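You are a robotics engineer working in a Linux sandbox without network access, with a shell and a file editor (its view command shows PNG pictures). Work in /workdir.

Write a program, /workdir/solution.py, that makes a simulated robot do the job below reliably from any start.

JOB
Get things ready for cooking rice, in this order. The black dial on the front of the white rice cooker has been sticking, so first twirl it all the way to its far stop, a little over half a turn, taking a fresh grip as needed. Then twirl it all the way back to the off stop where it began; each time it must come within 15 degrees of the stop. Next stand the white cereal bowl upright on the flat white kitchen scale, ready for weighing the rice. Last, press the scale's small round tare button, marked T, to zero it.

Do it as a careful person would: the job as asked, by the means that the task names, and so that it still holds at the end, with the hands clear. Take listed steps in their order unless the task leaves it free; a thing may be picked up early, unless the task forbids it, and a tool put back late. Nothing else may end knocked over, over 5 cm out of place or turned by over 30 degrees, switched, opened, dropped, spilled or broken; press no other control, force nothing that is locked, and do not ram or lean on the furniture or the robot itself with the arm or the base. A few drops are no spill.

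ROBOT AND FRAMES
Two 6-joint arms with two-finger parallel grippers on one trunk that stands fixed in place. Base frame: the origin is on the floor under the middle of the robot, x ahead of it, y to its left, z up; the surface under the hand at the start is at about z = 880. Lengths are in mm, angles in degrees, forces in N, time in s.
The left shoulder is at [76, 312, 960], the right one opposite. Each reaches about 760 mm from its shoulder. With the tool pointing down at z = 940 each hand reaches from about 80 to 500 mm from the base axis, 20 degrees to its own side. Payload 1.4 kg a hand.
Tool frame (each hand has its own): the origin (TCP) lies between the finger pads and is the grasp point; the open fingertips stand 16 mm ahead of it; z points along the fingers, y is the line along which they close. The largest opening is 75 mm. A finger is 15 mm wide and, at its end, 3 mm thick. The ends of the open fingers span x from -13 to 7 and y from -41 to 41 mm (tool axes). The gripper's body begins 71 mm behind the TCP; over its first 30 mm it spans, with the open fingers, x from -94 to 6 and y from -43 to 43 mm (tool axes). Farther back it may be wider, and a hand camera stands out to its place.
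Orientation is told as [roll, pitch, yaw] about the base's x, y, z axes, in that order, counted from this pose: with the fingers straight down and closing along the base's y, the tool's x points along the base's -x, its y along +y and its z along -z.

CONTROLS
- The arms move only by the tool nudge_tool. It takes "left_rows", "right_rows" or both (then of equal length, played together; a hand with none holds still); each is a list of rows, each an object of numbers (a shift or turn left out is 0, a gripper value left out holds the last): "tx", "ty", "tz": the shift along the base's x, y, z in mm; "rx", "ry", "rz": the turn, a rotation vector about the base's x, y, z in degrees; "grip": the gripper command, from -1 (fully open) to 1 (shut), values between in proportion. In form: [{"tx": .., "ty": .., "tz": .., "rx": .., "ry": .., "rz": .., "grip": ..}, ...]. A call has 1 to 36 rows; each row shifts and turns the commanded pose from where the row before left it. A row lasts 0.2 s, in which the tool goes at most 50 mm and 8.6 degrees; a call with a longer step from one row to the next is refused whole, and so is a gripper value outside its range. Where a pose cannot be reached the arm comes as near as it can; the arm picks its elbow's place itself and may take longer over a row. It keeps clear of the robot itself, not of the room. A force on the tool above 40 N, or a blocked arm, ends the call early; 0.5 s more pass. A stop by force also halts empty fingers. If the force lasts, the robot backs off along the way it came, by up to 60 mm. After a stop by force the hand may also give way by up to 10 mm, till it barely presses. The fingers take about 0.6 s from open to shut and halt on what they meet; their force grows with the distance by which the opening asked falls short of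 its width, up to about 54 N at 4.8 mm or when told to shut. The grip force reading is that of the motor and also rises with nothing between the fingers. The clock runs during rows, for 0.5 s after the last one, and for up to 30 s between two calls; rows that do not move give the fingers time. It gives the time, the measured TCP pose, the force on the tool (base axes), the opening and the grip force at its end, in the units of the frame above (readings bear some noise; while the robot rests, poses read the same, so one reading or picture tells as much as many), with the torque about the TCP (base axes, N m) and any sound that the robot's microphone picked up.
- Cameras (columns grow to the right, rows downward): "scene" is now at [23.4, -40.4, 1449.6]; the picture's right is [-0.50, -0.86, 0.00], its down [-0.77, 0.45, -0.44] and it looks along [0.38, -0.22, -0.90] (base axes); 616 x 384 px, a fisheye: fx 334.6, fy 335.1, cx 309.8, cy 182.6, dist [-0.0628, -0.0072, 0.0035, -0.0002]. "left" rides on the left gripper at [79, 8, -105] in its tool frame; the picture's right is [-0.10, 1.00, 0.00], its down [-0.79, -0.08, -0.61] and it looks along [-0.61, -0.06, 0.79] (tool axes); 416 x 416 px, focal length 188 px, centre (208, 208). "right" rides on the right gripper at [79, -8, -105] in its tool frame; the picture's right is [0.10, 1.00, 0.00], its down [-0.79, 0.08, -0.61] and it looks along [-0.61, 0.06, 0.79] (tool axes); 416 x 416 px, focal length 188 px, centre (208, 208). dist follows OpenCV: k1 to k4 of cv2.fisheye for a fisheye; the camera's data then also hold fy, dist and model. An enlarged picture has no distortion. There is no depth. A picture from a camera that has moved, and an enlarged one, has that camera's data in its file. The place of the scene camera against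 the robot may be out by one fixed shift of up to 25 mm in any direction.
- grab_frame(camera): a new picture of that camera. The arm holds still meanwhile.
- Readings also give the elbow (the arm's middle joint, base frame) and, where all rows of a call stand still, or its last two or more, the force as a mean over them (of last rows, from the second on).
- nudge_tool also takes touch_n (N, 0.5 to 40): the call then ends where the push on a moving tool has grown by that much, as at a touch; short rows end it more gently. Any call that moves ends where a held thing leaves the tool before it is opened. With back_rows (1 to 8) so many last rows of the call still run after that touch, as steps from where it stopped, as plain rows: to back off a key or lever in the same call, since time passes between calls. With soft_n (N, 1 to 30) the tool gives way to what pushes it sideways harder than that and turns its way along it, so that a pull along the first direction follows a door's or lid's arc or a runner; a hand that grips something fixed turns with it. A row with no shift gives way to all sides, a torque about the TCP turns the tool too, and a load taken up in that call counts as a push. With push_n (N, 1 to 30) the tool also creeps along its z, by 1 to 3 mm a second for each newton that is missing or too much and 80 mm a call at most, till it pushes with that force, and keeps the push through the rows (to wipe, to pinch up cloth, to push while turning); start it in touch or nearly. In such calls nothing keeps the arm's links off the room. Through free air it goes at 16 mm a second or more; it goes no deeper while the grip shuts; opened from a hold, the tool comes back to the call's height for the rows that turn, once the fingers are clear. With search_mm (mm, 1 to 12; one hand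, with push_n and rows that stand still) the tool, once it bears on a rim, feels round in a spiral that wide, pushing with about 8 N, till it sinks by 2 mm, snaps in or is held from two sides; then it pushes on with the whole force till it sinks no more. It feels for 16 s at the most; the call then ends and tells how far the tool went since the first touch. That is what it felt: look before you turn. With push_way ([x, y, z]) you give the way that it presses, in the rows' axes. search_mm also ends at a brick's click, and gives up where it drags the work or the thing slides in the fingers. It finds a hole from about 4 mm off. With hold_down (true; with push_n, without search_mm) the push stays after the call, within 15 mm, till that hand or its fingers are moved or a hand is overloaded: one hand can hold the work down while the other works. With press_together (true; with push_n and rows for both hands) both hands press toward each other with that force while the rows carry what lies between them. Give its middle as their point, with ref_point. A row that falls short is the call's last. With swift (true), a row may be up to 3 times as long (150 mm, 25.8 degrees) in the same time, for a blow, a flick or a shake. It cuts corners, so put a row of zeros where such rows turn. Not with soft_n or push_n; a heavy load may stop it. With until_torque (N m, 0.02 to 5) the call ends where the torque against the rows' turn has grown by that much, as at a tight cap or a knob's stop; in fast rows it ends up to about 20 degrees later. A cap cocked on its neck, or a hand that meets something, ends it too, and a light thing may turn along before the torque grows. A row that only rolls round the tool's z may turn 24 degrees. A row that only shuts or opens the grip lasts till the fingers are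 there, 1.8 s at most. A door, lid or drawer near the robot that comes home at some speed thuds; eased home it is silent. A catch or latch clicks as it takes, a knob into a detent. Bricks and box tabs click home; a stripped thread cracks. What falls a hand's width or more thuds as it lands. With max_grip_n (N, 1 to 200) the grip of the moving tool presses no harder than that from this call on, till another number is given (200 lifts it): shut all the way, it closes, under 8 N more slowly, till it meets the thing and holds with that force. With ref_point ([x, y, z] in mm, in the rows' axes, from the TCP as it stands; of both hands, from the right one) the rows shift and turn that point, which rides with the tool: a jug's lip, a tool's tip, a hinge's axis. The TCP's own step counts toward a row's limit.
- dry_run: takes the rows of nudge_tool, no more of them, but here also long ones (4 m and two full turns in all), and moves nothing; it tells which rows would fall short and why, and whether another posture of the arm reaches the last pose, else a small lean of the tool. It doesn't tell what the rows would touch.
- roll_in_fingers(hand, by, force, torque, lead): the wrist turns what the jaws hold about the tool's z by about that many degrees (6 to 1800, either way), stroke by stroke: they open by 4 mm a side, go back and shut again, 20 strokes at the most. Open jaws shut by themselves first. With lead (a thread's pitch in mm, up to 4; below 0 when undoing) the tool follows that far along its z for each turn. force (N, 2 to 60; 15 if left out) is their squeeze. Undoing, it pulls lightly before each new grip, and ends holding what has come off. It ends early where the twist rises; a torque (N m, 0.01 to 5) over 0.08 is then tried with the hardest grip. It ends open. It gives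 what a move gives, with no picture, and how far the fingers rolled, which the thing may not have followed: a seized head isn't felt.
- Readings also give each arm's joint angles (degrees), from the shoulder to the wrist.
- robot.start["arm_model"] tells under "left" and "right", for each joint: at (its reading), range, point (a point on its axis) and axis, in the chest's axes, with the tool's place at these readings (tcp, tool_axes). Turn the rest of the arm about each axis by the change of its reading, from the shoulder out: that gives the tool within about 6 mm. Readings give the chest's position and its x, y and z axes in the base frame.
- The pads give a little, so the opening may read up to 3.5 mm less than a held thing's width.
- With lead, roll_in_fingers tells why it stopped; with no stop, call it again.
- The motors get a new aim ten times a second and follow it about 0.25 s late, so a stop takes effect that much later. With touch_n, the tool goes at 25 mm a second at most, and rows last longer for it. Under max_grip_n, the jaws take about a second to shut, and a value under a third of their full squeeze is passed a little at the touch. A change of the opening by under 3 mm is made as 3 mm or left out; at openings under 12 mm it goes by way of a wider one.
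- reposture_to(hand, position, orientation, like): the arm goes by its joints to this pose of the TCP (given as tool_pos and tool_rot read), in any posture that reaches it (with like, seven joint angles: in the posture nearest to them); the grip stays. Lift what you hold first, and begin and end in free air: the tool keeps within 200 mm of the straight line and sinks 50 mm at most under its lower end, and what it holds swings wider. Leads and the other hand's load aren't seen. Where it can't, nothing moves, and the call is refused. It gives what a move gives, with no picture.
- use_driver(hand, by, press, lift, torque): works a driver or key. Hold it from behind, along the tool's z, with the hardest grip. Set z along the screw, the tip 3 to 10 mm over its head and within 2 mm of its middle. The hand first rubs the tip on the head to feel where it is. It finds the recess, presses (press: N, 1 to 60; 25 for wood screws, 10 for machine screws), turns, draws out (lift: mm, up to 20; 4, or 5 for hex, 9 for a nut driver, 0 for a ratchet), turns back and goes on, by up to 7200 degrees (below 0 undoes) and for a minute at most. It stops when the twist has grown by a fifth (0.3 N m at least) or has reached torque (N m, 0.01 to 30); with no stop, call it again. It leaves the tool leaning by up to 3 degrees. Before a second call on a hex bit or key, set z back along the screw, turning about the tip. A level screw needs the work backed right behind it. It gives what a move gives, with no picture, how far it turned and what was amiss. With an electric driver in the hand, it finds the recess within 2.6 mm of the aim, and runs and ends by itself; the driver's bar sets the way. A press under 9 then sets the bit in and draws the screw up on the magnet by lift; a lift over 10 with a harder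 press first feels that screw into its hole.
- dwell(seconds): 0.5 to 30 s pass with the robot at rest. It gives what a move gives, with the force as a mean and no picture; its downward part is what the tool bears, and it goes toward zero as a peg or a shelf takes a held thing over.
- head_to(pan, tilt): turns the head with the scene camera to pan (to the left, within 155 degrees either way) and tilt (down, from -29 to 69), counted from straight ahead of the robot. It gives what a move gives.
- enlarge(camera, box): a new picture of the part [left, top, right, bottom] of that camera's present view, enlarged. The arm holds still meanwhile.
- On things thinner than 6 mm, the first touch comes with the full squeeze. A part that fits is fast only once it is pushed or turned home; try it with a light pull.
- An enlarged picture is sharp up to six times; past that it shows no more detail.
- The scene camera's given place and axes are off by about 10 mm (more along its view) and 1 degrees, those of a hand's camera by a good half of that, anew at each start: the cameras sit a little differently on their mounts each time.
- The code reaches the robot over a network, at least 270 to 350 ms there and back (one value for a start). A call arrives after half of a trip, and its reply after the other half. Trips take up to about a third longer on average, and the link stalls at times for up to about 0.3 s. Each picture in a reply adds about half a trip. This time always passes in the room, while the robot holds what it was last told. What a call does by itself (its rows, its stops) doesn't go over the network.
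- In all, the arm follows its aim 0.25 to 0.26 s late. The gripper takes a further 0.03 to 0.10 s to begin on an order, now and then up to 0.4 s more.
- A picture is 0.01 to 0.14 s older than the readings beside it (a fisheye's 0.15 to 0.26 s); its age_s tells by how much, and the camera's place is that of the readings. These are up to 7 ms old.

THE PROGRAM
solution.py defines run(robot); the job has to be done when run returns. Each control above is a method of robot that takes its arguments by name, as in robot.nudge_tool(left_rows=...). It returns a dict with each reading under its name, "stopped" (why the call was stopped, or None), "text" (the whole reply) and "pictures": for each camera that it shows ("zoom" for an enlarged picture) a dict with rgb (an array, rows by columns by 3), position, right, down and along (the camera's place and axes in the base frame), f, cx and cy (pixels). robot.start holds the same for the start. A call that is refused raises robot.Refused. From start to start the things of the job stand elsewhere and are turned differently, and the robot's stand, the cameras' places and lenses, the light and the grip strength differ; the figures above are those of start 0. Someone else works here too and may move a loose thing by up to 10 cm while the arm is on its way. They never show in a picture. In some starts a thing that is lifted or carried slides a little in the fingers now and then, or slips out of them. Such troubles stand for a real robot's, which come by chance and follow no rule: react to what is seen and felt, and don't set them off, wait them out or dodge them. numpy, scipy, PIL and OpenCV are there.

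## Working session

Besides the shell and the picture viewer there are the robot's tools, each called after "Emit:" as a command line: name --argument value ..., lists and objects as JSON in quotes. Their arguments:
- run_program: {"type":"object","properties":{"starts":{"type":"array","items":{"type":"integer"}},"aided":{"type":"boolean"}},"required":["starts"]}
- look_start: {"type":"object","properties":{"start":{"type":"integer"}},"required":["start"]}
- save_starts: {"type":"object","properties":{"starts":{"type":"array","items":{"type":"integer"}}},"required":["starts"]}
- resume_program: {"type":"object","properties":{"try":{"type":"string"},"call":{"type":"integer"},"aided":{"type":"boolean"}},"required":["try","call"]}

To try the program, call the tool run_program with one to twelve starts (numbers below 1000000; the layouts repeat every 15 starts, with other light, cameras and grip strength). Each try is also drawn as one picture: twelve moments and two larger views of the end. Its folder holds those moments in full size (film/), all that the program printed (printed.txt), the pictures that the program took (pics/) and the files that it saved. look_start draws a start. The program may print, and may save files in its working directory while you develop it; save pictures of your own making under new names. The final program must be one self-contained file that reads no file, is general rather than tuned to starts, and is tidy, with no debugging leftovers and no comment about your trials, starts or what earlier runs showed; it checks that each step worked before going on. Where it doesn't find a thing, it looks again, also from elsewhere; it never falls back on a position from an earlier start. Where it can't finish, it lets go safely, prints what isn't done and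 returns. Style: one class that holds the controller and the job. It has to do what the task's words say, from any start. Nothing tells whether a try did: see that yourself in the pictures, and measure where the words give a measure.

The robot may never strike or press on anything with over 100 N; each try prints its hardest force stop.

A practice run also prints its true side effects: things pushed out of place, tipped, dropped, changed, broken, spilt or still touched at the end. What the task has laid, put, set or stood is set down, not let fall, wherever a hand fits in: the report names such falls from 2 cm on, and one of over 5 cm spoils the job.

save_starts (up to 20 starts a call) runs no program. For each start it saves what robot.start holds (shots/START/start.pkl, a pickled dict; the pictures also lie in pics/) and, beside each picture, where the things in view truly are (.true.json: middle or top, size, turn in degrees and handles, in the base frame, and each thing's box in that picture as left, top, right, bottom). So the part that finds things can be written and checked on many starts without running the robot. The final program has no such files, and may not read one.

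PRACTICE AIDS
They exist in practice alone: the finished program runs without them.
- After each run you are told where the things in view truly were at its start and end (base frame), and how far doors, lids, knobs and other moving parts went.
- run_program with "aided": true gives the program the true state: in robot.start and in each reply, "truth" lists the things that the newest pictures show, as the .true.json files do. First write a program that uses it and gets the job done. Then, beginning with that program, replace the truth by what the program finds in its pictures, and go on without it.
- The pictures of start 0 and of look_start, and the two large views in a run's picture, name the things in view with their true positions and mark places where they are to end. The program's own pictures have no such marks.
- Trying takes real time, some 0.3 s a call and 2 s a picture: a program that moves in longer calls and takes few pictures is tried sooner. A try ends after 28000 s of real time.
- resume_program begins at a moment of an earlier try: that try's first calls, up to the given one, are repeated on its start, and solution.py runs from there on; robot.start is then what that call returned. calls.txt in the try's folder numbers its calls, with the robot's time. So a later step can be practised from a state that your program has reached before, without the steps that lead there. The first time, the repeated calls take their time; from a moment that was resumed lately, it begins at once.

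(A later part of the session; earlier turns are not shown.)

Emit:
run_program --starts '[203,204,205,206,207,208,209,210,211,212,213,214]'

```text
start 203: the program ran to its end; ended at 303 s after 153 calls; force stops 0; side effects: none; picture: runs/025_start203/film.png
truly, at the start (base frame, mm): rice cooker heat dial middle [793.0, -300.0, 932.0], turned to 210.0 degrees (shut 210.0, open 0.0); cereal bowl middle [453.0, -285.0, 914.0], turned 104.0 degrees; kitchen scale pan top [598.0, 40.0, 898.0], turned -90.0 degrees; kitchen scale tare button middle [494.0, -15.0, 899.0], slid to -0.0 (shut 0.0, open 2.0); potato middle [480.0, 480.0, 906.0], turned -90.0 degrees; kitchen scale middle [580.0, 40.0, 889.0], turned -90.0 degrees; peeled garlic clove middle [480.0, 599.0, 885.0], turned -90.0 degrees; rice cooker lid middle [923.0, -300.0, 1095.0], turned -90.0 degrees; rice cooker middle [923.0, -300.0, 975.0], turned -90.0 degrees
truly, at the end (base frame, mm): rice cooker heat dial middle [793.0, -300.0, 932.0], turned to 210.0 degrees (shut 210.0, open 0.0); cereal bowl middle [591.0, 35.0, 932.0], turned 139.0 degrees; kitchen scale pan top [598.0, 40.0, 898.0], turned -90.0 degrees; kitchen scale tare button middle [494.0, -15.0, 899.0], slid to -0.0 (shut 0.0, open 2.0); potato middle [480.0, 480.0, 906.0], turned -90.0 degrees; kitchen scale middle [580.0, 40.0, 889.0], turned -90.0 degrees; peeled garlic clove middle [480.0, 599.0, 885.0], turned -90.0 degrees
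truly, parts that move: rice cooker heat dial turns from 210 (shut) to 0 (open) degrees: 210 at the start, -0 to 210 on the way, 210 at the end; kitchen scale tare button slides from 0 (shut) to 2 (open) mm: -0 at the start, -0 to 2 on the way, -0 at the end; dial turns from 0 (shut) to 355 (open) degrees: 0 at the start, 0 to 0 on the way, 0 at the end
The job is done.

start 204: the program ran to its end; ended at 324 s after 165 calls; force stops 0; side effects: none; picture: runs/025_start204/film.png
truly, at the start (base frame, mm): rice cooker heat dial middle [793.0, -250.0, 932.0], turned to 210.0 degrees (shut 210.0, open 0.0); cereal bowl middle [479.0, -177.0, 914.0], turned 110.0 degrees; kitchen scale pan top [598.0, 90.0, 898.0], turned -90.0 degrees; kitchen scale tare button middle [494.0, 35.0, 899.0], slid to -0.0 (shut 0.0, open 2.0); potato middle [480.0, 530.0, 906.0], turned -90.0 degrees; kitchen scale middle [580.0, 90.0, 889.0], turned -90.0 degrees; pot cupboard left door middle [378.0, 356.0, 457.0], turned to 0.0 degrees (shut 0.0, open 105.0)
truly, at the end (base frame, mm): rice cooker heat dial middle [793.0, -250.0, 932.0], turned to 210.0 degrees (shut 210.0, open 0.0); cereal bowl middle [601.0, 82.0, 932.0], turned 140.0 degrees; kitchen scale pan top [598.0, 90.0, 898.0], turned -90.0 degrees; kitchen scale tare button middle [494.0, 35.0, 899.0], slid to -0.0 (shut 0.0, open 2.0); potato middle [480.0, 530.0, 906.0], turned -90.0 degrees; kitchen scale middle [580.0, 90.0, 889.0], turned -90.0 degrees; pot cupboard left door middle [378.0, 356.0, 457.0], turned to 0.0 degrees (shut 0.0, open 105.0)
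truly, parts that move: rice cooker heat dial turns from 210 (shut) to 0 (open) degrees: 210 at the start, -0 to 210 on the way, 210 at the end; kitchen scale tare button slides from 0 (shut) to 2 (open) mm: -0 at the start, -0 to 2 on the way, -0 at the end; pot cupboard left door turns from 0 (shut) to 105 (open) degrees: 0 at the start, 0 to 0 on the way, 0 at the end; dial turns from 0 (shut) to 355 (open) degrees: 0 at the start, 0 to 0 on the way, 0 at the end
The job is done.

start 205: the program ran to its end; ended at 319 s after 162 calls; force stops 0; side effects: none; picture: runs/025_start205/film.png
truly, at the start (base frame, mm): rice cooker heat dial middle [743.0, -250.0, 932.0], turned to 210.0 degrees (shut 210.0, open 0.0); cereal bowl middle [543.0, -242.0, 914.0], turned -140.0 degrees; kitchen scale pan top [548.0, 90.0, 898.0], turned -90.0 degrees; kitchen scale tare button middle [444.0, 35.0, 899.0], slid to -0.0 (shut 0.0, open 2.0); potato middle [430.0, 530.0, 906.0], turned -90.0 degrees; peeled garlic clove middle [430.0, 649.0, 885.0], turned -90.0 degrees; tomato middle [429.0, 749.0, 906.0]; rice cooker lid middle [873.0, -250.0, 1095.0], turned -90.0 degrees; rice cooker middle [873.0, -250.0, 975.0], turned -90.0 degrees; kitchen scale middle [530.0, 90.0, 889.0], turned -90.0 degrees
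truly, at the end (base frame, mm): rice cooker heat dial middle [743.0, -250.0, 932.0], turned to 210.0 degrees (shut 210.0, open 0.0); cereal bowl middle [544.0, 82.0, 932.0], turned -92.0 degrees; kitchen scale pan top [548.0, 90.0, 898.0], turned -90.0 degrees; kitchen scale tare button middle [444.0, 35.0, 899.0], slid to -0.0 (shut 0.0, open 2.0); potato middle [430.0, 530.0, 906.0], turned -90.0 degrees; peeled garlic clove middle [430.0, 649.0, 885.0], turned -90.0 degrees; tomato middle [429.0, 749.0, 906.0]
truly, parts that move: rice cooker heat dial turns from 210 (shut) to 0 (open) degrees: 210 at the start, -0 to 210 on the way, 210 at the end; kitchen scale tare button slides from 0 (shut) to 2 (open) mm: -0 at the start, -0 to 2 on the way, -0 at the end; dial turns from 0 (shut) to 355 (open) degrees: 0 at the start, 0 to 0 on the way, 0 at the end
The job is done.

start 206: the program ran to its end; ended at 302 s after 158 calls; force stops 0; side effects: none; picture: runs/025_start206/film.png
truly, at the start (base frame, mm): rice cooker heat dial middle [743.0, -250.0, 932.0], turned to 210.0 degrees (shut 210.0, open 0.0); cereal bowl middle [430.0, -256.0, 914.0], turned 63.0 degrees; kitchen scale pan top [548.0, 90.0, 898.0], turned -90.0 degrees; kitchen scale tare button middle [444.0, 35.0, 899.0], slid to -0.0 (shut 0.0, open 2.0); potato middle [430.0, 530.0, 906.0], turned -90.0 degrees; kitchen scale middle [530.0, 90.0, 889.0], turned -90.0 degrees; rice cooker lid middle [873.0, -250.0, 1095.0], turned -90.0 degrees; rice cooker middle [873.0, -250.0, 975.0], turned -90.0 degrees; peeled garlic clove middle [430.0, 649.0, 885.0], turned -90.0 degrees
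truly, at the end (base frame, mm): rice cooker heat dial middle [743.0, -250.0, 932.0], turned to 210.0 degrees (shut 210.0, open 0.0); cereal bowl middle [554.0, 103.0, 932.0], turned 102.0 degrees; kitchen scale pan top [548.0, 90.0, 898.0], turned -90.0 degrees; kitchen scale tare button middle [444.0, 35.0, 899.0], slid to -0.0 (shut 0.0, open 2.0); potato middle [430.0, 530.0, 906.0], turned -90.0 degrees; kitchen scale middle [530.0, 90.0, 889.0], turned -90.0 degrees; peeled garlic clove middle [430.0, 649.0, 885.0], turned -90.0 degrees
truly, parts that move: rice cooker heat dial turns from 210 (shut) to 0 (open) degrees: 210 at the start, -0 to 210 on the way, 210 at the end; kitchen scale tare button slides from 0 (shut) to 2 (open) mm: -0 at the start, -0 to 2 on the way, -0 at the end; dial turns from 0 (shut) to 355 (open) degrees: 0 at the start, 0 to 0 on the way, 0 at the end
The job is done.

start 207: the program ran to its end; ended at 307 s after 158 calls; force stops 0; side effects: none; picture: runs/025_start207/film.png
truly, at the start (base frame, mm): rice cooker heat dial middle [743.0, -250.0, 932.0], turned to 210.0 degrees (shut 210.0, open 0.0); cereal bowl middle [532.0, -160.0, 914.0], turned 96.0 degrees; kitchen scale pan top [548.0, 90.0, 898.0], turned -90.0 degrees; kitchen scale tare button middle [444.0, 35.0, 899.0], slid to -0.0 (shut 0.0, open 2.0); potato middle [430.0, 530.0, 906.0], turned -90.0 degrees; peeled garlic clove middle [430.0, 649.0, 885.0], turned -90.0 degrees; tomato middle [429.0, 749.0, 906.0]; rice cooker lid middle [873.0, -250.0, 1095.0], turned -90.0 degrees; rice cooker middle [873.0, -250.0, 975.0], turned -90.0 degrees; kitchen scale middle [530.0, 90.0, 889.0], turned -90.0 degrees; tomato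 middle [430.0, 851.0, 906.0]
truly, at the end (base frame, mm): rice cooker heat dial middle [743.0, -250.0, 932.0], turned to 210.0 degrees (shut 210.0, open 0.0); cereal bowl middle [546.0, 90.0, 932.0], turned 123.0 degrees; kitchen scale pan top [548.0, 90.0, 898.0], turned -90.0 degrees; kitchen scale tare button middle [444.0, 35.0, 899.0], slid to -0.0 (shut 0.0, open 2.0); potato middle [430.0, 530.0, 906.0], turned -90.0 degrees; peeled garlic clove middle [430.0, 649.0, 885.0], turned -90.0 degrees; tomato middle [429.0, 749.0, 906.0]
truly, parts that move: rice cooker heat dial turns from 210 (shut) to 0 (open) degrees: 210 at the start, -0 to 210 on the way, 210 at the end; kitchen scale tare button slides from 0 (shut) to 2 (open) mm: -0 at the start, -0 to 2 on the way, -0 at the end; dial turns from 0 (shut) to 355 (open) degrees: 0 at the start, 0 to 0 on the way, 0 at the end
The job is done.

start 208: the program ran to its end; ended at 310 s after 160 calls; force stops 0; side effects: none; picture: runs/025_start208/film.png
truly, at the start (base frame, mm): rice cooker heat dial middle [743.0, -250.0, 932.0], turned to 210.0 degrees (shut 210.0, open 0.0); cereal bowl middle [557.0, -227.0, 914.0], turned -122.0 degrees; kitchen scale pan top [548.0, 90.0, 898.0], turned -90.0 degrees; kitchen scale tare button middle [444.0, 35.0, 899.0], slid to -0.0 (shut 0.0, open 2.0); potato middle [430.0, 530.0, 906.0], turned -90.0 degrees; kitchen scale middle [530.0, 90.0, 889.0], turned -90.0 degrees; rice cooker lid middle [873.0, -250.0, 1095.0], turned -90.0 degrees; rice cooker middle [873.0, -250.0, 975.0], turned -90.0 degrees; peeled garlic clove middle [430.0, 649.0, 885.0], turned -90.0 degrees
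truly, at the end (base frame, mm): rice cooker heat dial middle [743.0, -250.0, 932.0], turned to 210.0 degrees (shut 210.0, open 0.0); cereal bowl middle [552.0, 87.0, 932.0], turned -90.0 degrees; kitchen scale pan top [548.0, 90.0, 898.0], turned -90.0 degrees; kitchen scale tare button middle [444.0, 35.0, 899.0], slid to -0.0 (shut 0.0, open 2.0); potato middle [430.0, 530.0, 906.0], turned -90.0 degrees; kitchen scale middle [530.0, 90.0, 889.0], turned -90.0 degrees; peeled garlic clove middle [430.0, 649.0, 885.0], turned -90.0 degrees
truly, parts that move: rice cooker heat dial turns from 210 (shut) to 0 (open) degrees: 210 at the start, -0 to 210 on the way, 210 at the end; kitchen scale tare button slides from 0 (shut) to 2 (open) mm: -0 at the start, -0 to 2 on the way, -0 at the end; dial turns from 0 (shut) to 355 (open) degrees: 0 at the start, 0 to 0 on the way, 0 at the end
The job is done.

start 209: the program ran to its end; ended at 327 s after 165 calls; force stops 0; side effects: none; picture: runs/025_start209/film.png
truly, at the start (base frame, mm): rice cooker heat dial middle [743.0, -250.0, 932.0], turned to 210.0 degrees (shut 210.0, open 0.0); cereal bowl middle [542.0, -177.0, 914.0], turned 147.0 degrees; kitchen scale pan top [548.0, 90.0, 898.0], turned -90.0 degrees; kitchen scale tare button middle [444.0, 35.0, 899.0], slid to -0.0 (shut 0.0, open 2.0); potato middle [430.0, 530.0, 906.0], turned -90.0 degrees; kitchen scale middle [530.0, 90.0, 889.0], turned -90.0 degrees; rice cooker lid middle [873.0, -250.0, 1095.0], turned -90.0 degrees; rice cooker middle [873.0, -250.0, 975.0], turned -90.0 degrees; peeled garlic clove middle [430.0, 649.0, 885.0], turned -90.0 degrees
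truly, at the end (base frame, mm): rice cooker heat dial middle [743.0, -250.0, 932.0], turned to 210.0 degrees (shut 210.0, open 0.0); cereal bowl middle [547.0, 82.0, 932.0], turned -177.0 degrees; kitchen scale pan top [548.0, 90.0, 898.0], turned -90.0 degrees; kitchen scale tare button middle [444.0, 35.0, 899.0], slid to -0.0 (shut 0.0, open 2.0); potato middle [430.0, 530.0, 906.0], turned -90.0 degrees; kitchen scale middle [530.0, 90.0, 889.0], turned -90.0 degrees; peeled garlic clove middle [430.0, 649.0, 885.0], turned -90.0 degrees
truly, parts that move: rice cooker heat dial turns from 210 (shut) to 0 (open) degrees: 210 at the start, -0 to 210 on the way, 210 at the end; kitchen scale tare button slides from 0 (shut) to 2 (open) mm: -0 at the start, -0 to 2 on the way, -0 at the end; dial turns from 0 (shut) to 355 (open) degrees: 0 at the start, 0 to 0 on the way, 0 at the end
The job is done.

start 210: the program ran to its end; ended at 262 s after 138 calls; force stops 0; side effects: none; picture: runs/025_start210/film.png
truly, at the start (base frame, mm): rice cooker heat dial middle [743.0, -250.0, 932.0], turned to 210.0 degrees (shut 210.0, open 0.0); cereal bowl middle [394.0, -143.0, 914.0], turned 67.0 degrees; kitchen scale pan top [548.0, 90.0, 898.0], turned -90.0 degrees; kitchen scale tare button middle [444.0, 35.0, 899.0], slid to -0.0 (shut 0.0, open 2.0); potato middle [430.0, 530.0, 906.0], turned -90.0 degrees; peeled garlic clove middle [430.0, 649.0, 885.0], turned -90.0 degrees; tomato middle [429.0, 749.0, 906.0]; rice cooker lid middle [873.0, -250.0, 1095.0], turned -90.0 degrees; rice cooker middle [873.0, -250.0, 975.0], turned -90.0 degrees; kitchen scale middle [530.0, 90.0, 889.0], turned -90.0 degrees
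truly, at the end (base frame, mm): rice cooker heat dial middle [743.0, -250.0, 932.0], turned to 210.0 degrees (shut 210.0, open 0.0); cereal bowl middle [535.0, 88.0, 932.0], turned 82.0 degrees; kitchen scale pan top [548.0, 90.0, 898.0], turned -90.0 degrees; kitchen scale tare button middle [444.0, 35.0, 899.0], slid to -0.0 (shut 0.0, open 2.0); potato middle [430.0, 530.0, 906.0], turned -90.0 degrees; peeled garlic clove middle [430.0, 649.0, 885.0], turned -90.0 degrees; tomato middle [429.0, 749.0, 906.0]
truly, parts that move: rice cooker heat dial turns from 210 (shut) to 0 (open) degrees: 210 at the start, -0 to 210 on the way, 210 at the end; kitchen scale tare button slides from 0 (shut) to 2 (open) mm: -0 at the start, -0 to 2 on the way, -0 at the end; dial turns from 0 (shut) to 355 (open) degrees: 0 at the start, 0 to 0 on the way, 0 at the end
The job is done.

start 211: the program ran to its end; ended at 300 s after 159 calls; force stops 0; side effects: none; picture: runs/025_start211/film.png
truly, at the start (base frame, mm): rice cooker heat dial middle [743.0, -250.0, 932.0], turned to 210.0 degrees (shut 210.0, open 0.0); cereal bowl middle [524.0, -192.0, 914.0], turned -132.0 degrees; kitchen scale pan top [548.0, 90.0, 898.0], turned -90.0 degrees; kitchen scale tare button middle [444.0, 35.0, 899.0], slid to -0.0 (shut 0.0, open 2.0); potato middle [430.0, 530.0, 906.0], turned -90.0 degrees; kitchen scale middle [530.0, 90.0, 889.0], turned -90.0 degrees; rice cooker lid middle [873.0, -250.0, 1095.0], turned -90.0 degrees; rice cooker middle [873.0, -250.0, 975.0], turned -90.0 degrees; peeled garlic clove middle [430.0, 649.0, 885.0], turned -90.0 degrees
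truly, at the end (base frame, mm): rice cooker heat dial middle [743.0, -250.0, 932.0], turned to 210.0 degrees (shut 210.0, open 0.0); cereal bowl middle [544.0, 92.0, 932.0], turned -98.0 degrees; kitchen scale pan top [548.0, 90.0, 898.0], turned -90.0 degrees; kitchen scale tare button middle [444.0, 35.0, 899.0], slid to -0.0 (shut 0.0, open 2.0); potato middle [430.0, 530.0, 906.0], turned -90.0 degrees; kitchen scale middle [530.0, 90.0, 889.0], turned -90.0 degrees; peeled garlic clove middle [430.0, 649.0, 885.0], turned -90.0 degrees
truly, parts that move: rice cooker heat dial turns from 210 (shut) to 0 (open) degrees: 210 at the start, -0 to 210 on the way, 210 at the end; kitchen scale tare button slides from 0 (shut) to 2 (open) mm: -0 at the start, -0 to 2 on the way, -0 at the end; dial turns from 0 (shut) to 355 (open) degrees: 0 at the start, 0 to 0 on the way, 0 at the end
The job is done.

start 212: the program ran to its end; ended at 302 s after 153 calls; force stops 0; side effects: none; picture: runs/025_start212/film.png
truly, at the start (base frame, mm): rice cooker heat dial middle [743.0, -250.0, 932.0], turned to 210.0 degrees (shut 210.0, open 0.0); cereal bowl middle [510.0, -214.0, 914.0], turned 34.0 degrees; kitchen scale pan top [548.0, 90.0, 898.0], turned -90.0 degrees; kitchen scale tare button middle [444.0, 35.0, 899.0], slid to -0.0 (shut 0.0, open 2.0); potato middle [430.0, 530.0, 906.0], turned -90.0 degrees; peeled garlic clove middle [430.0, 649.0, 885.0], turned -90.0 degrees; tomato middle [429.0, 749.0, 906.0]; rice cooker lid middle [873.0, -250.0, 1095.0], turned -90.0 degrees; rice cooker middle [873.0, -250.0, 975.0], turned -90.0 degrees; kitchen scale middle [530.0, 90.0, 889.0], turned -90.0 degrees
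truly, at the end (base frame, mm): rice cooker heat dial middle [743.0, -250.0, 932.0], turned to 210.0 degrees (shut 210.0, open 0.0); cereal bowl middle [549.0, 87.0, 932.0], turned 63.0 degrees; kitchen scale pan top [548.0, 90.0, 898.0], turned -90.0 degrees; kitchen scale tare button middle [444.0, 35.0, 899.0], slid to -0.0 (shut 0.0, open 2.0); potato middle [430.0, 530.0, 906.0], turned -90.0 degrees; peeled garlic clove middle [430.0, 649.0, 885.0], turned -90.0 degrees; tomato middle [429.0, 749.0, 906.0]
truly, parts that move: rice cooker heat dial turns from 210 (shut) to 0 (open) degrees: 210 at the start, -0 to 210 on the way, 210 at the end; kitchen scale tare button slides from 0 (shut) to 2 (open) mm: -0 at the start, -0 to 2 on the way, -0 at the end; dial turns from 0 (shut) to 355 (open) degrees: 0 at the start, 0 to 0 on the way, 0 at the end
The job is done.

start 213: the program ran to its end; ended at 321 s after 162 calls; force stops 0; side effects: none; picture: runs/025_start213/film.png
truly, at the start (base frame, mm): rice cooker heat dial middle [743.0, -250.0, 932.0], turned to 210.0 degrees (shut 210.0, open 0.0); cereal bowl middle [548.0, -93.0, 914.0], turned -98.0 degrees; kitchen scale pan top [548.0, 90.0, 898.0], turned -90.0 degrees; kitchen scale tare button middle [444.0, 35.0, 899.0], slid to -0.0 (shut 0.0, open 2.0); potato middle [430.0, 530.0, 906.0], turned -90.0 degrees; kitchen scale middle [530.0, 90.0, 889.0], turned -90.0 degrees; rice cooker lid middle [873.0, -250.0, 1095.0], turned -90.0 degrees; rice cooker middle [873.0, -250.0, 975.0], turned -90.0 degrees; peeled garlic clove middle [430.0, 649.0, 885.0], turned -90.0 degrees
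truly, at the end (base frame, mm): rice cooker heat dial middle [743.0, -250.0, 932.0], turned to 210.0 degrees (shut 210.0, open 0.0); cereal bowl middle [551.0, 90.0, 932.0], turned -64.0 degrees; kitchen scale pan top [548.0, 90.0, 898.0], turned -90.0 degrees; kitchen scale tare button middle [444.0, 35.0, 899.0], slid to -0.0 (shut 0.0, open 2.0); potato middle [430.0, 530.0, 906.0], turned -90.0 degrees; kitchen scale middle [530.0, 90.0, 889.0], turned -90.0 degrees; peeled garlic clove middle [430.0, 649.0, 885.0], turned -90.0 degrees
truly, parts that move: rice cooker heat dial turns from 210 (shut) to 0 (open) degrees: 210 at the start, -0 to 210 on the way, 210 at the end; kitchen scale tare button slides from 0 (shut) to 2 (open) mm: -0 at the start, -0 to 2 on the way, -0 at the end; dial turns from 0 (shut) to 355 (open) degrees: 0 at the start, 0 to 0 on the way, 0 at the end
The job is done.

start 214: the program ran to its end; ended at 298 s after 162 calls; force stops 0; side effects: none; picture: runs/025_start214/film.png
truly, at the start (base frame, mm): rice cooker heat dial middle [743.0, -250.0, 932.0], turned to 210.0 degrees (shut 210.0, open 0.0); cereal bowl middle [551.0, -143.0, 914.0], turned -122.0 degrees; kitchen scale pan top [548.0, 90.0, 898.0], turned -90.0 degrees; kitchen scale tare button middle [444.0, 35.0, 899.0], slid to -0.0 (shut 0.0, open 2.0); potato middle [430.0, 530.0, 906.0], turned -90.0 degrees; peeled garlic clove middle [430.0, 649.0, 885.0], turned -90.0 degrees; tomato middle [429.0, 749.0, 906.0]; rice cooker lid middle [873.0, -250.0, 1095.0], turned -90.0 degrees; rice cooker middle [873.0, -250.0, 975.0], turned -90.0 degrees; kitchen scale middle [530.0, 90.0, 889.0], turned -90.0 degrees
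truly, at the end (base frame, mm): rice cooker heat dial middle [743.0, -250.0, 932.0], turned to 209.9 degrees (shut 210.0, open 0.0); cereal bowl middle [541.0, 87.0, 932.0], turned -95.0 degrees; kitchen scale pan top [548.0, 90.0, 898.0], turned -90.0 degrees; kitchen scale tare button middle [444.0, 35.0, 899.0], slid to -0.0 (shut 0.0, open 2.0); potato middle [430.0, 530.0, 906.0], turned -90.0 degrees; peeled garlic clove middle [430.0, 649.0, 885.0], turned -90.0 degrees; tomato middle [429.0, 749.0, 906.0]; tomato middle [430.0, 851.0, 906.0]
truly, parts that move: rice cooker heat dial turns from 210 (shut) to 0 (open) degrees: 210 at the start, -0 to 210 on the way, 209.9 at the end; kitchen scale tare button slides from 0 (shut) to 2 (open) mm: -0 at the start, -0 to 2 on the way, -0 at the end; dial turns from 0 (shut) to 355 (open) degrees: 0 at the start, 0 to 0 on the way, 0 at the end
The job is done.
```

```bash
cd /workdir && md5sum solution.py dev/final_b.py runs/025_start214/solution.py && python3 - <<'EOF'
from PIL import Image, ImageDraw
import glob,os
ds=sorted(glob.glob('/workdir/runs/025_start*'))
W=Image.new('RGB',(3*520,4*250))
for i,d in enumerate(ds):
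    ps=sorted(glob.glob(d+'/pics/*.png'))
    print(os.path.basename(d),''.join({'zoom':'z','right':'R','scene':'S','left':'l'}[p[:-4].split('_')[-1]] for p in ps[3:]), open(d+'/printed.txt').read().strip(), set(l.split(None,3)[3].strip() for l in open(d+'/calls.txt')))
    z=Image.open([p for p in ps if 'zoom' in p][-1]).convert('RGB').resize((250,250),Image.LANCZOS)
    s=Image.open([p for p in ps if 'scene' in p][-1]).convert('RGB').crop((150,0,565,384)).resize((270,250),Image.LANCZOS)
    ImageDraw.Draw(s).text((3,3),d[-3:],fill='yellow')
    W.paste(s,(i%3*520,i//3*250)); W.paste(z,(i%3*520+270,i//3*250))
W.save('/workdir/dev/t.png')
EOF
```

```text
128345e7b2751962158313e3e87100c3  solution.py
128345e7b2751962158313e3e87100c3  dev/final_b.py
128345e7b2751962158313e3e87100c3  runs/025_start214/solution.py
025_start203 zSRRSSRzzzzzzzzzzzzzzzzzzzzzzzSRRSSRzRzRzSSz The job is done. {'grab_frame', 'head_to', 'nudge_tool', 'enlarge'}
025_start204 zSRRSSRzzzzzzzzzzzzzzzzzzzzzzzzSRRSRRSSRzRzRzSSz The job is done. {'grab_frame', 'head_to', 'nudge_tool', 'enlarge'}
025_start205 zSRRSSRzzzzzzzzzzzzzzzzzzzzzzzzzzSRRSSRzRzRzSSz The job is done. {'grab_frame', 'head_to', 'nudge_tool', 'enlarge'}
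025_start206 zSRRSSRzzzzzzzzzzzzzzzzzzzzzzzzSRRSSRzRzRzSSz The job is done. {'grab_frame', 'head_to', 'nudge_tool', 'enlarge'}
025_start207 zSRRSSRzzzzzzzzzzzzzzzzzzzzzzzzSRRSSRzRzRzSSz The job is done. {'grab_frame', 'head_to', 'nudge_tool', 'enlarge'}
025_start208 zSRRSSRzzzzzzzzzzzzzzzzzzzzzzzzzSRRSSRzRzRzSSz The job is done. {'grab_frame', 'head_to', 'nudge_tool', 'enlarge'}
025_start209 zSRRSSRzzzzzzzzzzzzzzzzzzzzzzzzSRRSRRSSRzRzRzSSz The job is done. {'grab_frame', 'head_to', 'nudge_tool', 'enlarge'}
025_start210 zSSRzzzzzzzzzzzzzzzzzzzzzzSRRSSRzRzRzSSz The job is done. {'grab_frame', 'head_to', 'nudge_tool', 'enlarge'}
025_start211 zSRRSSRzzzzzzzzzzzzzzzzzzzzzzzzSRRSSRzRzRzSSz The job is done. {'grab_frame', 'head_to', 'nudge_tool', 'enlarge'}
025_start212 zSRRSSRzzzzzzzzzzzzzzzzzzzzzzzSRRSSRzRzRzSSz The job is done. {'grab_frame', 'head_to', 'nudge_tool', 'enlarge'}
025_start213 zSRRSSRzzzzzzzzzzzzzzzzzzzzzzzzSRRSRRSSRzRzRzSSz The job is done. {'grab_frame', 'head_to', 'nudge_tool', 'enlarge'}
025_start214 zSRRSSRzzzzzzzzzzzzzzzzzzzzzzzzzzSRRSSRzRzRzSSz The job is done. {'grab_frame', 'head_to', 'nudge_tool', 'enlarge'}
```

View /workdir/dev/t.png

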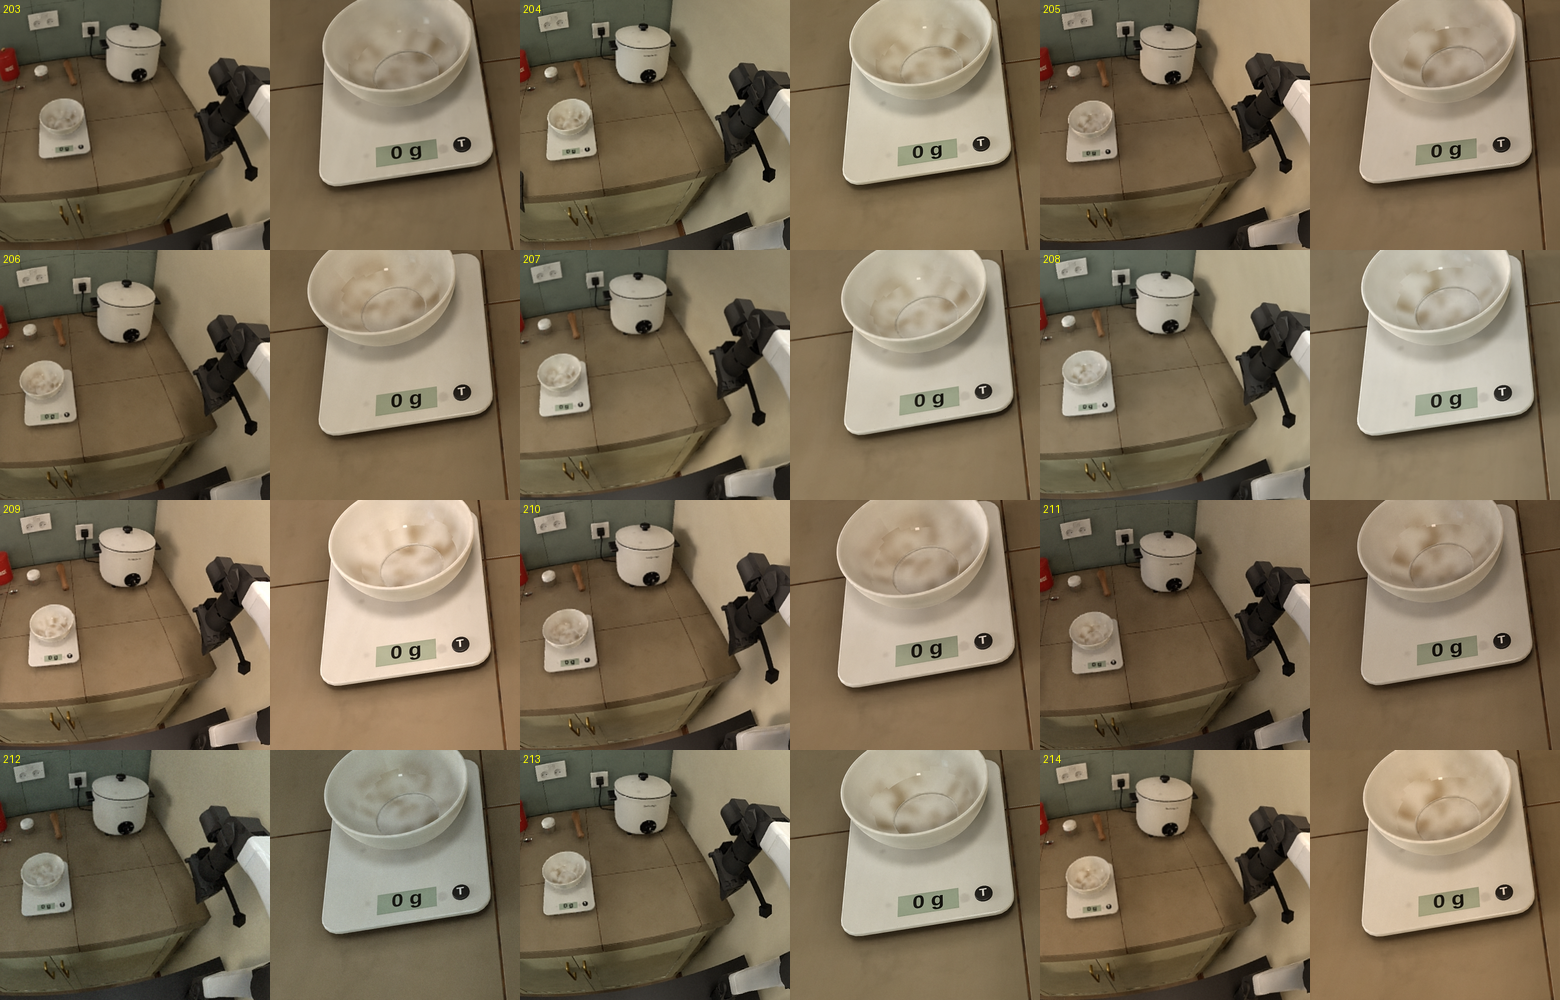

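```bash
cd /workdir && python3 - <<'EOF'
from PIL import Image, ImageDraw
import glob,os
W=Image.new('RGB',(6*270,3*270))
for i,s in enumerate((204,209,213)):
    d=f'/workdir/runs/025_start{s}'
    ps=sorted(glob.glob(d+'/pics/*.png'))[-18:-11]
    ps=[p for p in sorted(glob.glob(d+'/pics/*.png'))[35:] if 'zoom' not in p][:6] if 0 else ps
    allp=sorted(glob.glob(d+'/pics/*.png')); ps=allp[-17:-11]
    for j,p in enumerate(ps):
        im=Image.open(p).convert('RGB')
        if 'scene' in p: im=im.crop((150,90,400,340))
        im=im.resize((270,270),Image.LANCZOS); ImageDraw.Draw(im).text((3,3),f'{s} '+os.path.basename(p),fill='yellow'); W.paste(im,(j*270,i*270))
    L=open(d+'/calls.txt').read().splitlines()
    print(s,' '.join(l.split()[0]+':'+l.split()[1]+l.split()[3][0] for l in L[-50:-18]))
W.save('/workdir/dev/t.png')
EOF
```

```text
204 116:217.7n 117:220.9n 118:222.4n 119:224.6n 120:225.0e 121:227.3n 122:230.0n 123:234.5n 124:234.9g 125:240.7n 126:241.0g 127:244.9n 128:245.2g 129:248.1n 130:252.4n 131:252.8g 132:258.1n 133:258.4g 134:262.6n 135:263.0g 136:266.2n 137:268.3n 138:270.0n 139:272.4n 140:277.3n 141:279.6n 142:281.7n 143:283.8n 144:285.2n 145:287.7n 146:292.4n 147:292.7g
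209 116:220.9n 117:222.9n 118:224.4n 119:226.3n 120:226.7e 121:229.1n 122:231.6n 123:236.1n 124:236.4g 125:242.2n 126:242.6g 127:246.9n 128:247.3g 129:250.1n 130:254.4n 131:254.8g 132:260.3n 133:260.7g 134:264.9n 135:265.2g 136:268.5n 137:270.6n 138:272.3n 139:274.9n 140:279.8n 141:281.7n 142:283.8n 143:285.9n 144:287.3n 145:289.9n 146:294.6n 147:295.0g
213 113:213.5n 114:216.2n 115:217.7n 116:220.1n 117:220.4e 118:222.8n 119:225.3n 120:229.8n 121:230.2g 122:236.1n 123:236.6g 124:240.8n 125:241.2g 126:244.0n 127:248.5n 128:248.9g 129:254.4n 130:254.8g 131:259.0n 132:259.3g 133:262.6n 134:264.7n 135:266.4n 136:268.9n 137:273.6n 138:276.1n 139:278.3n 140:280.3n 141:281.8n 142:284.3n 143:289.2n 144:289.5g
```

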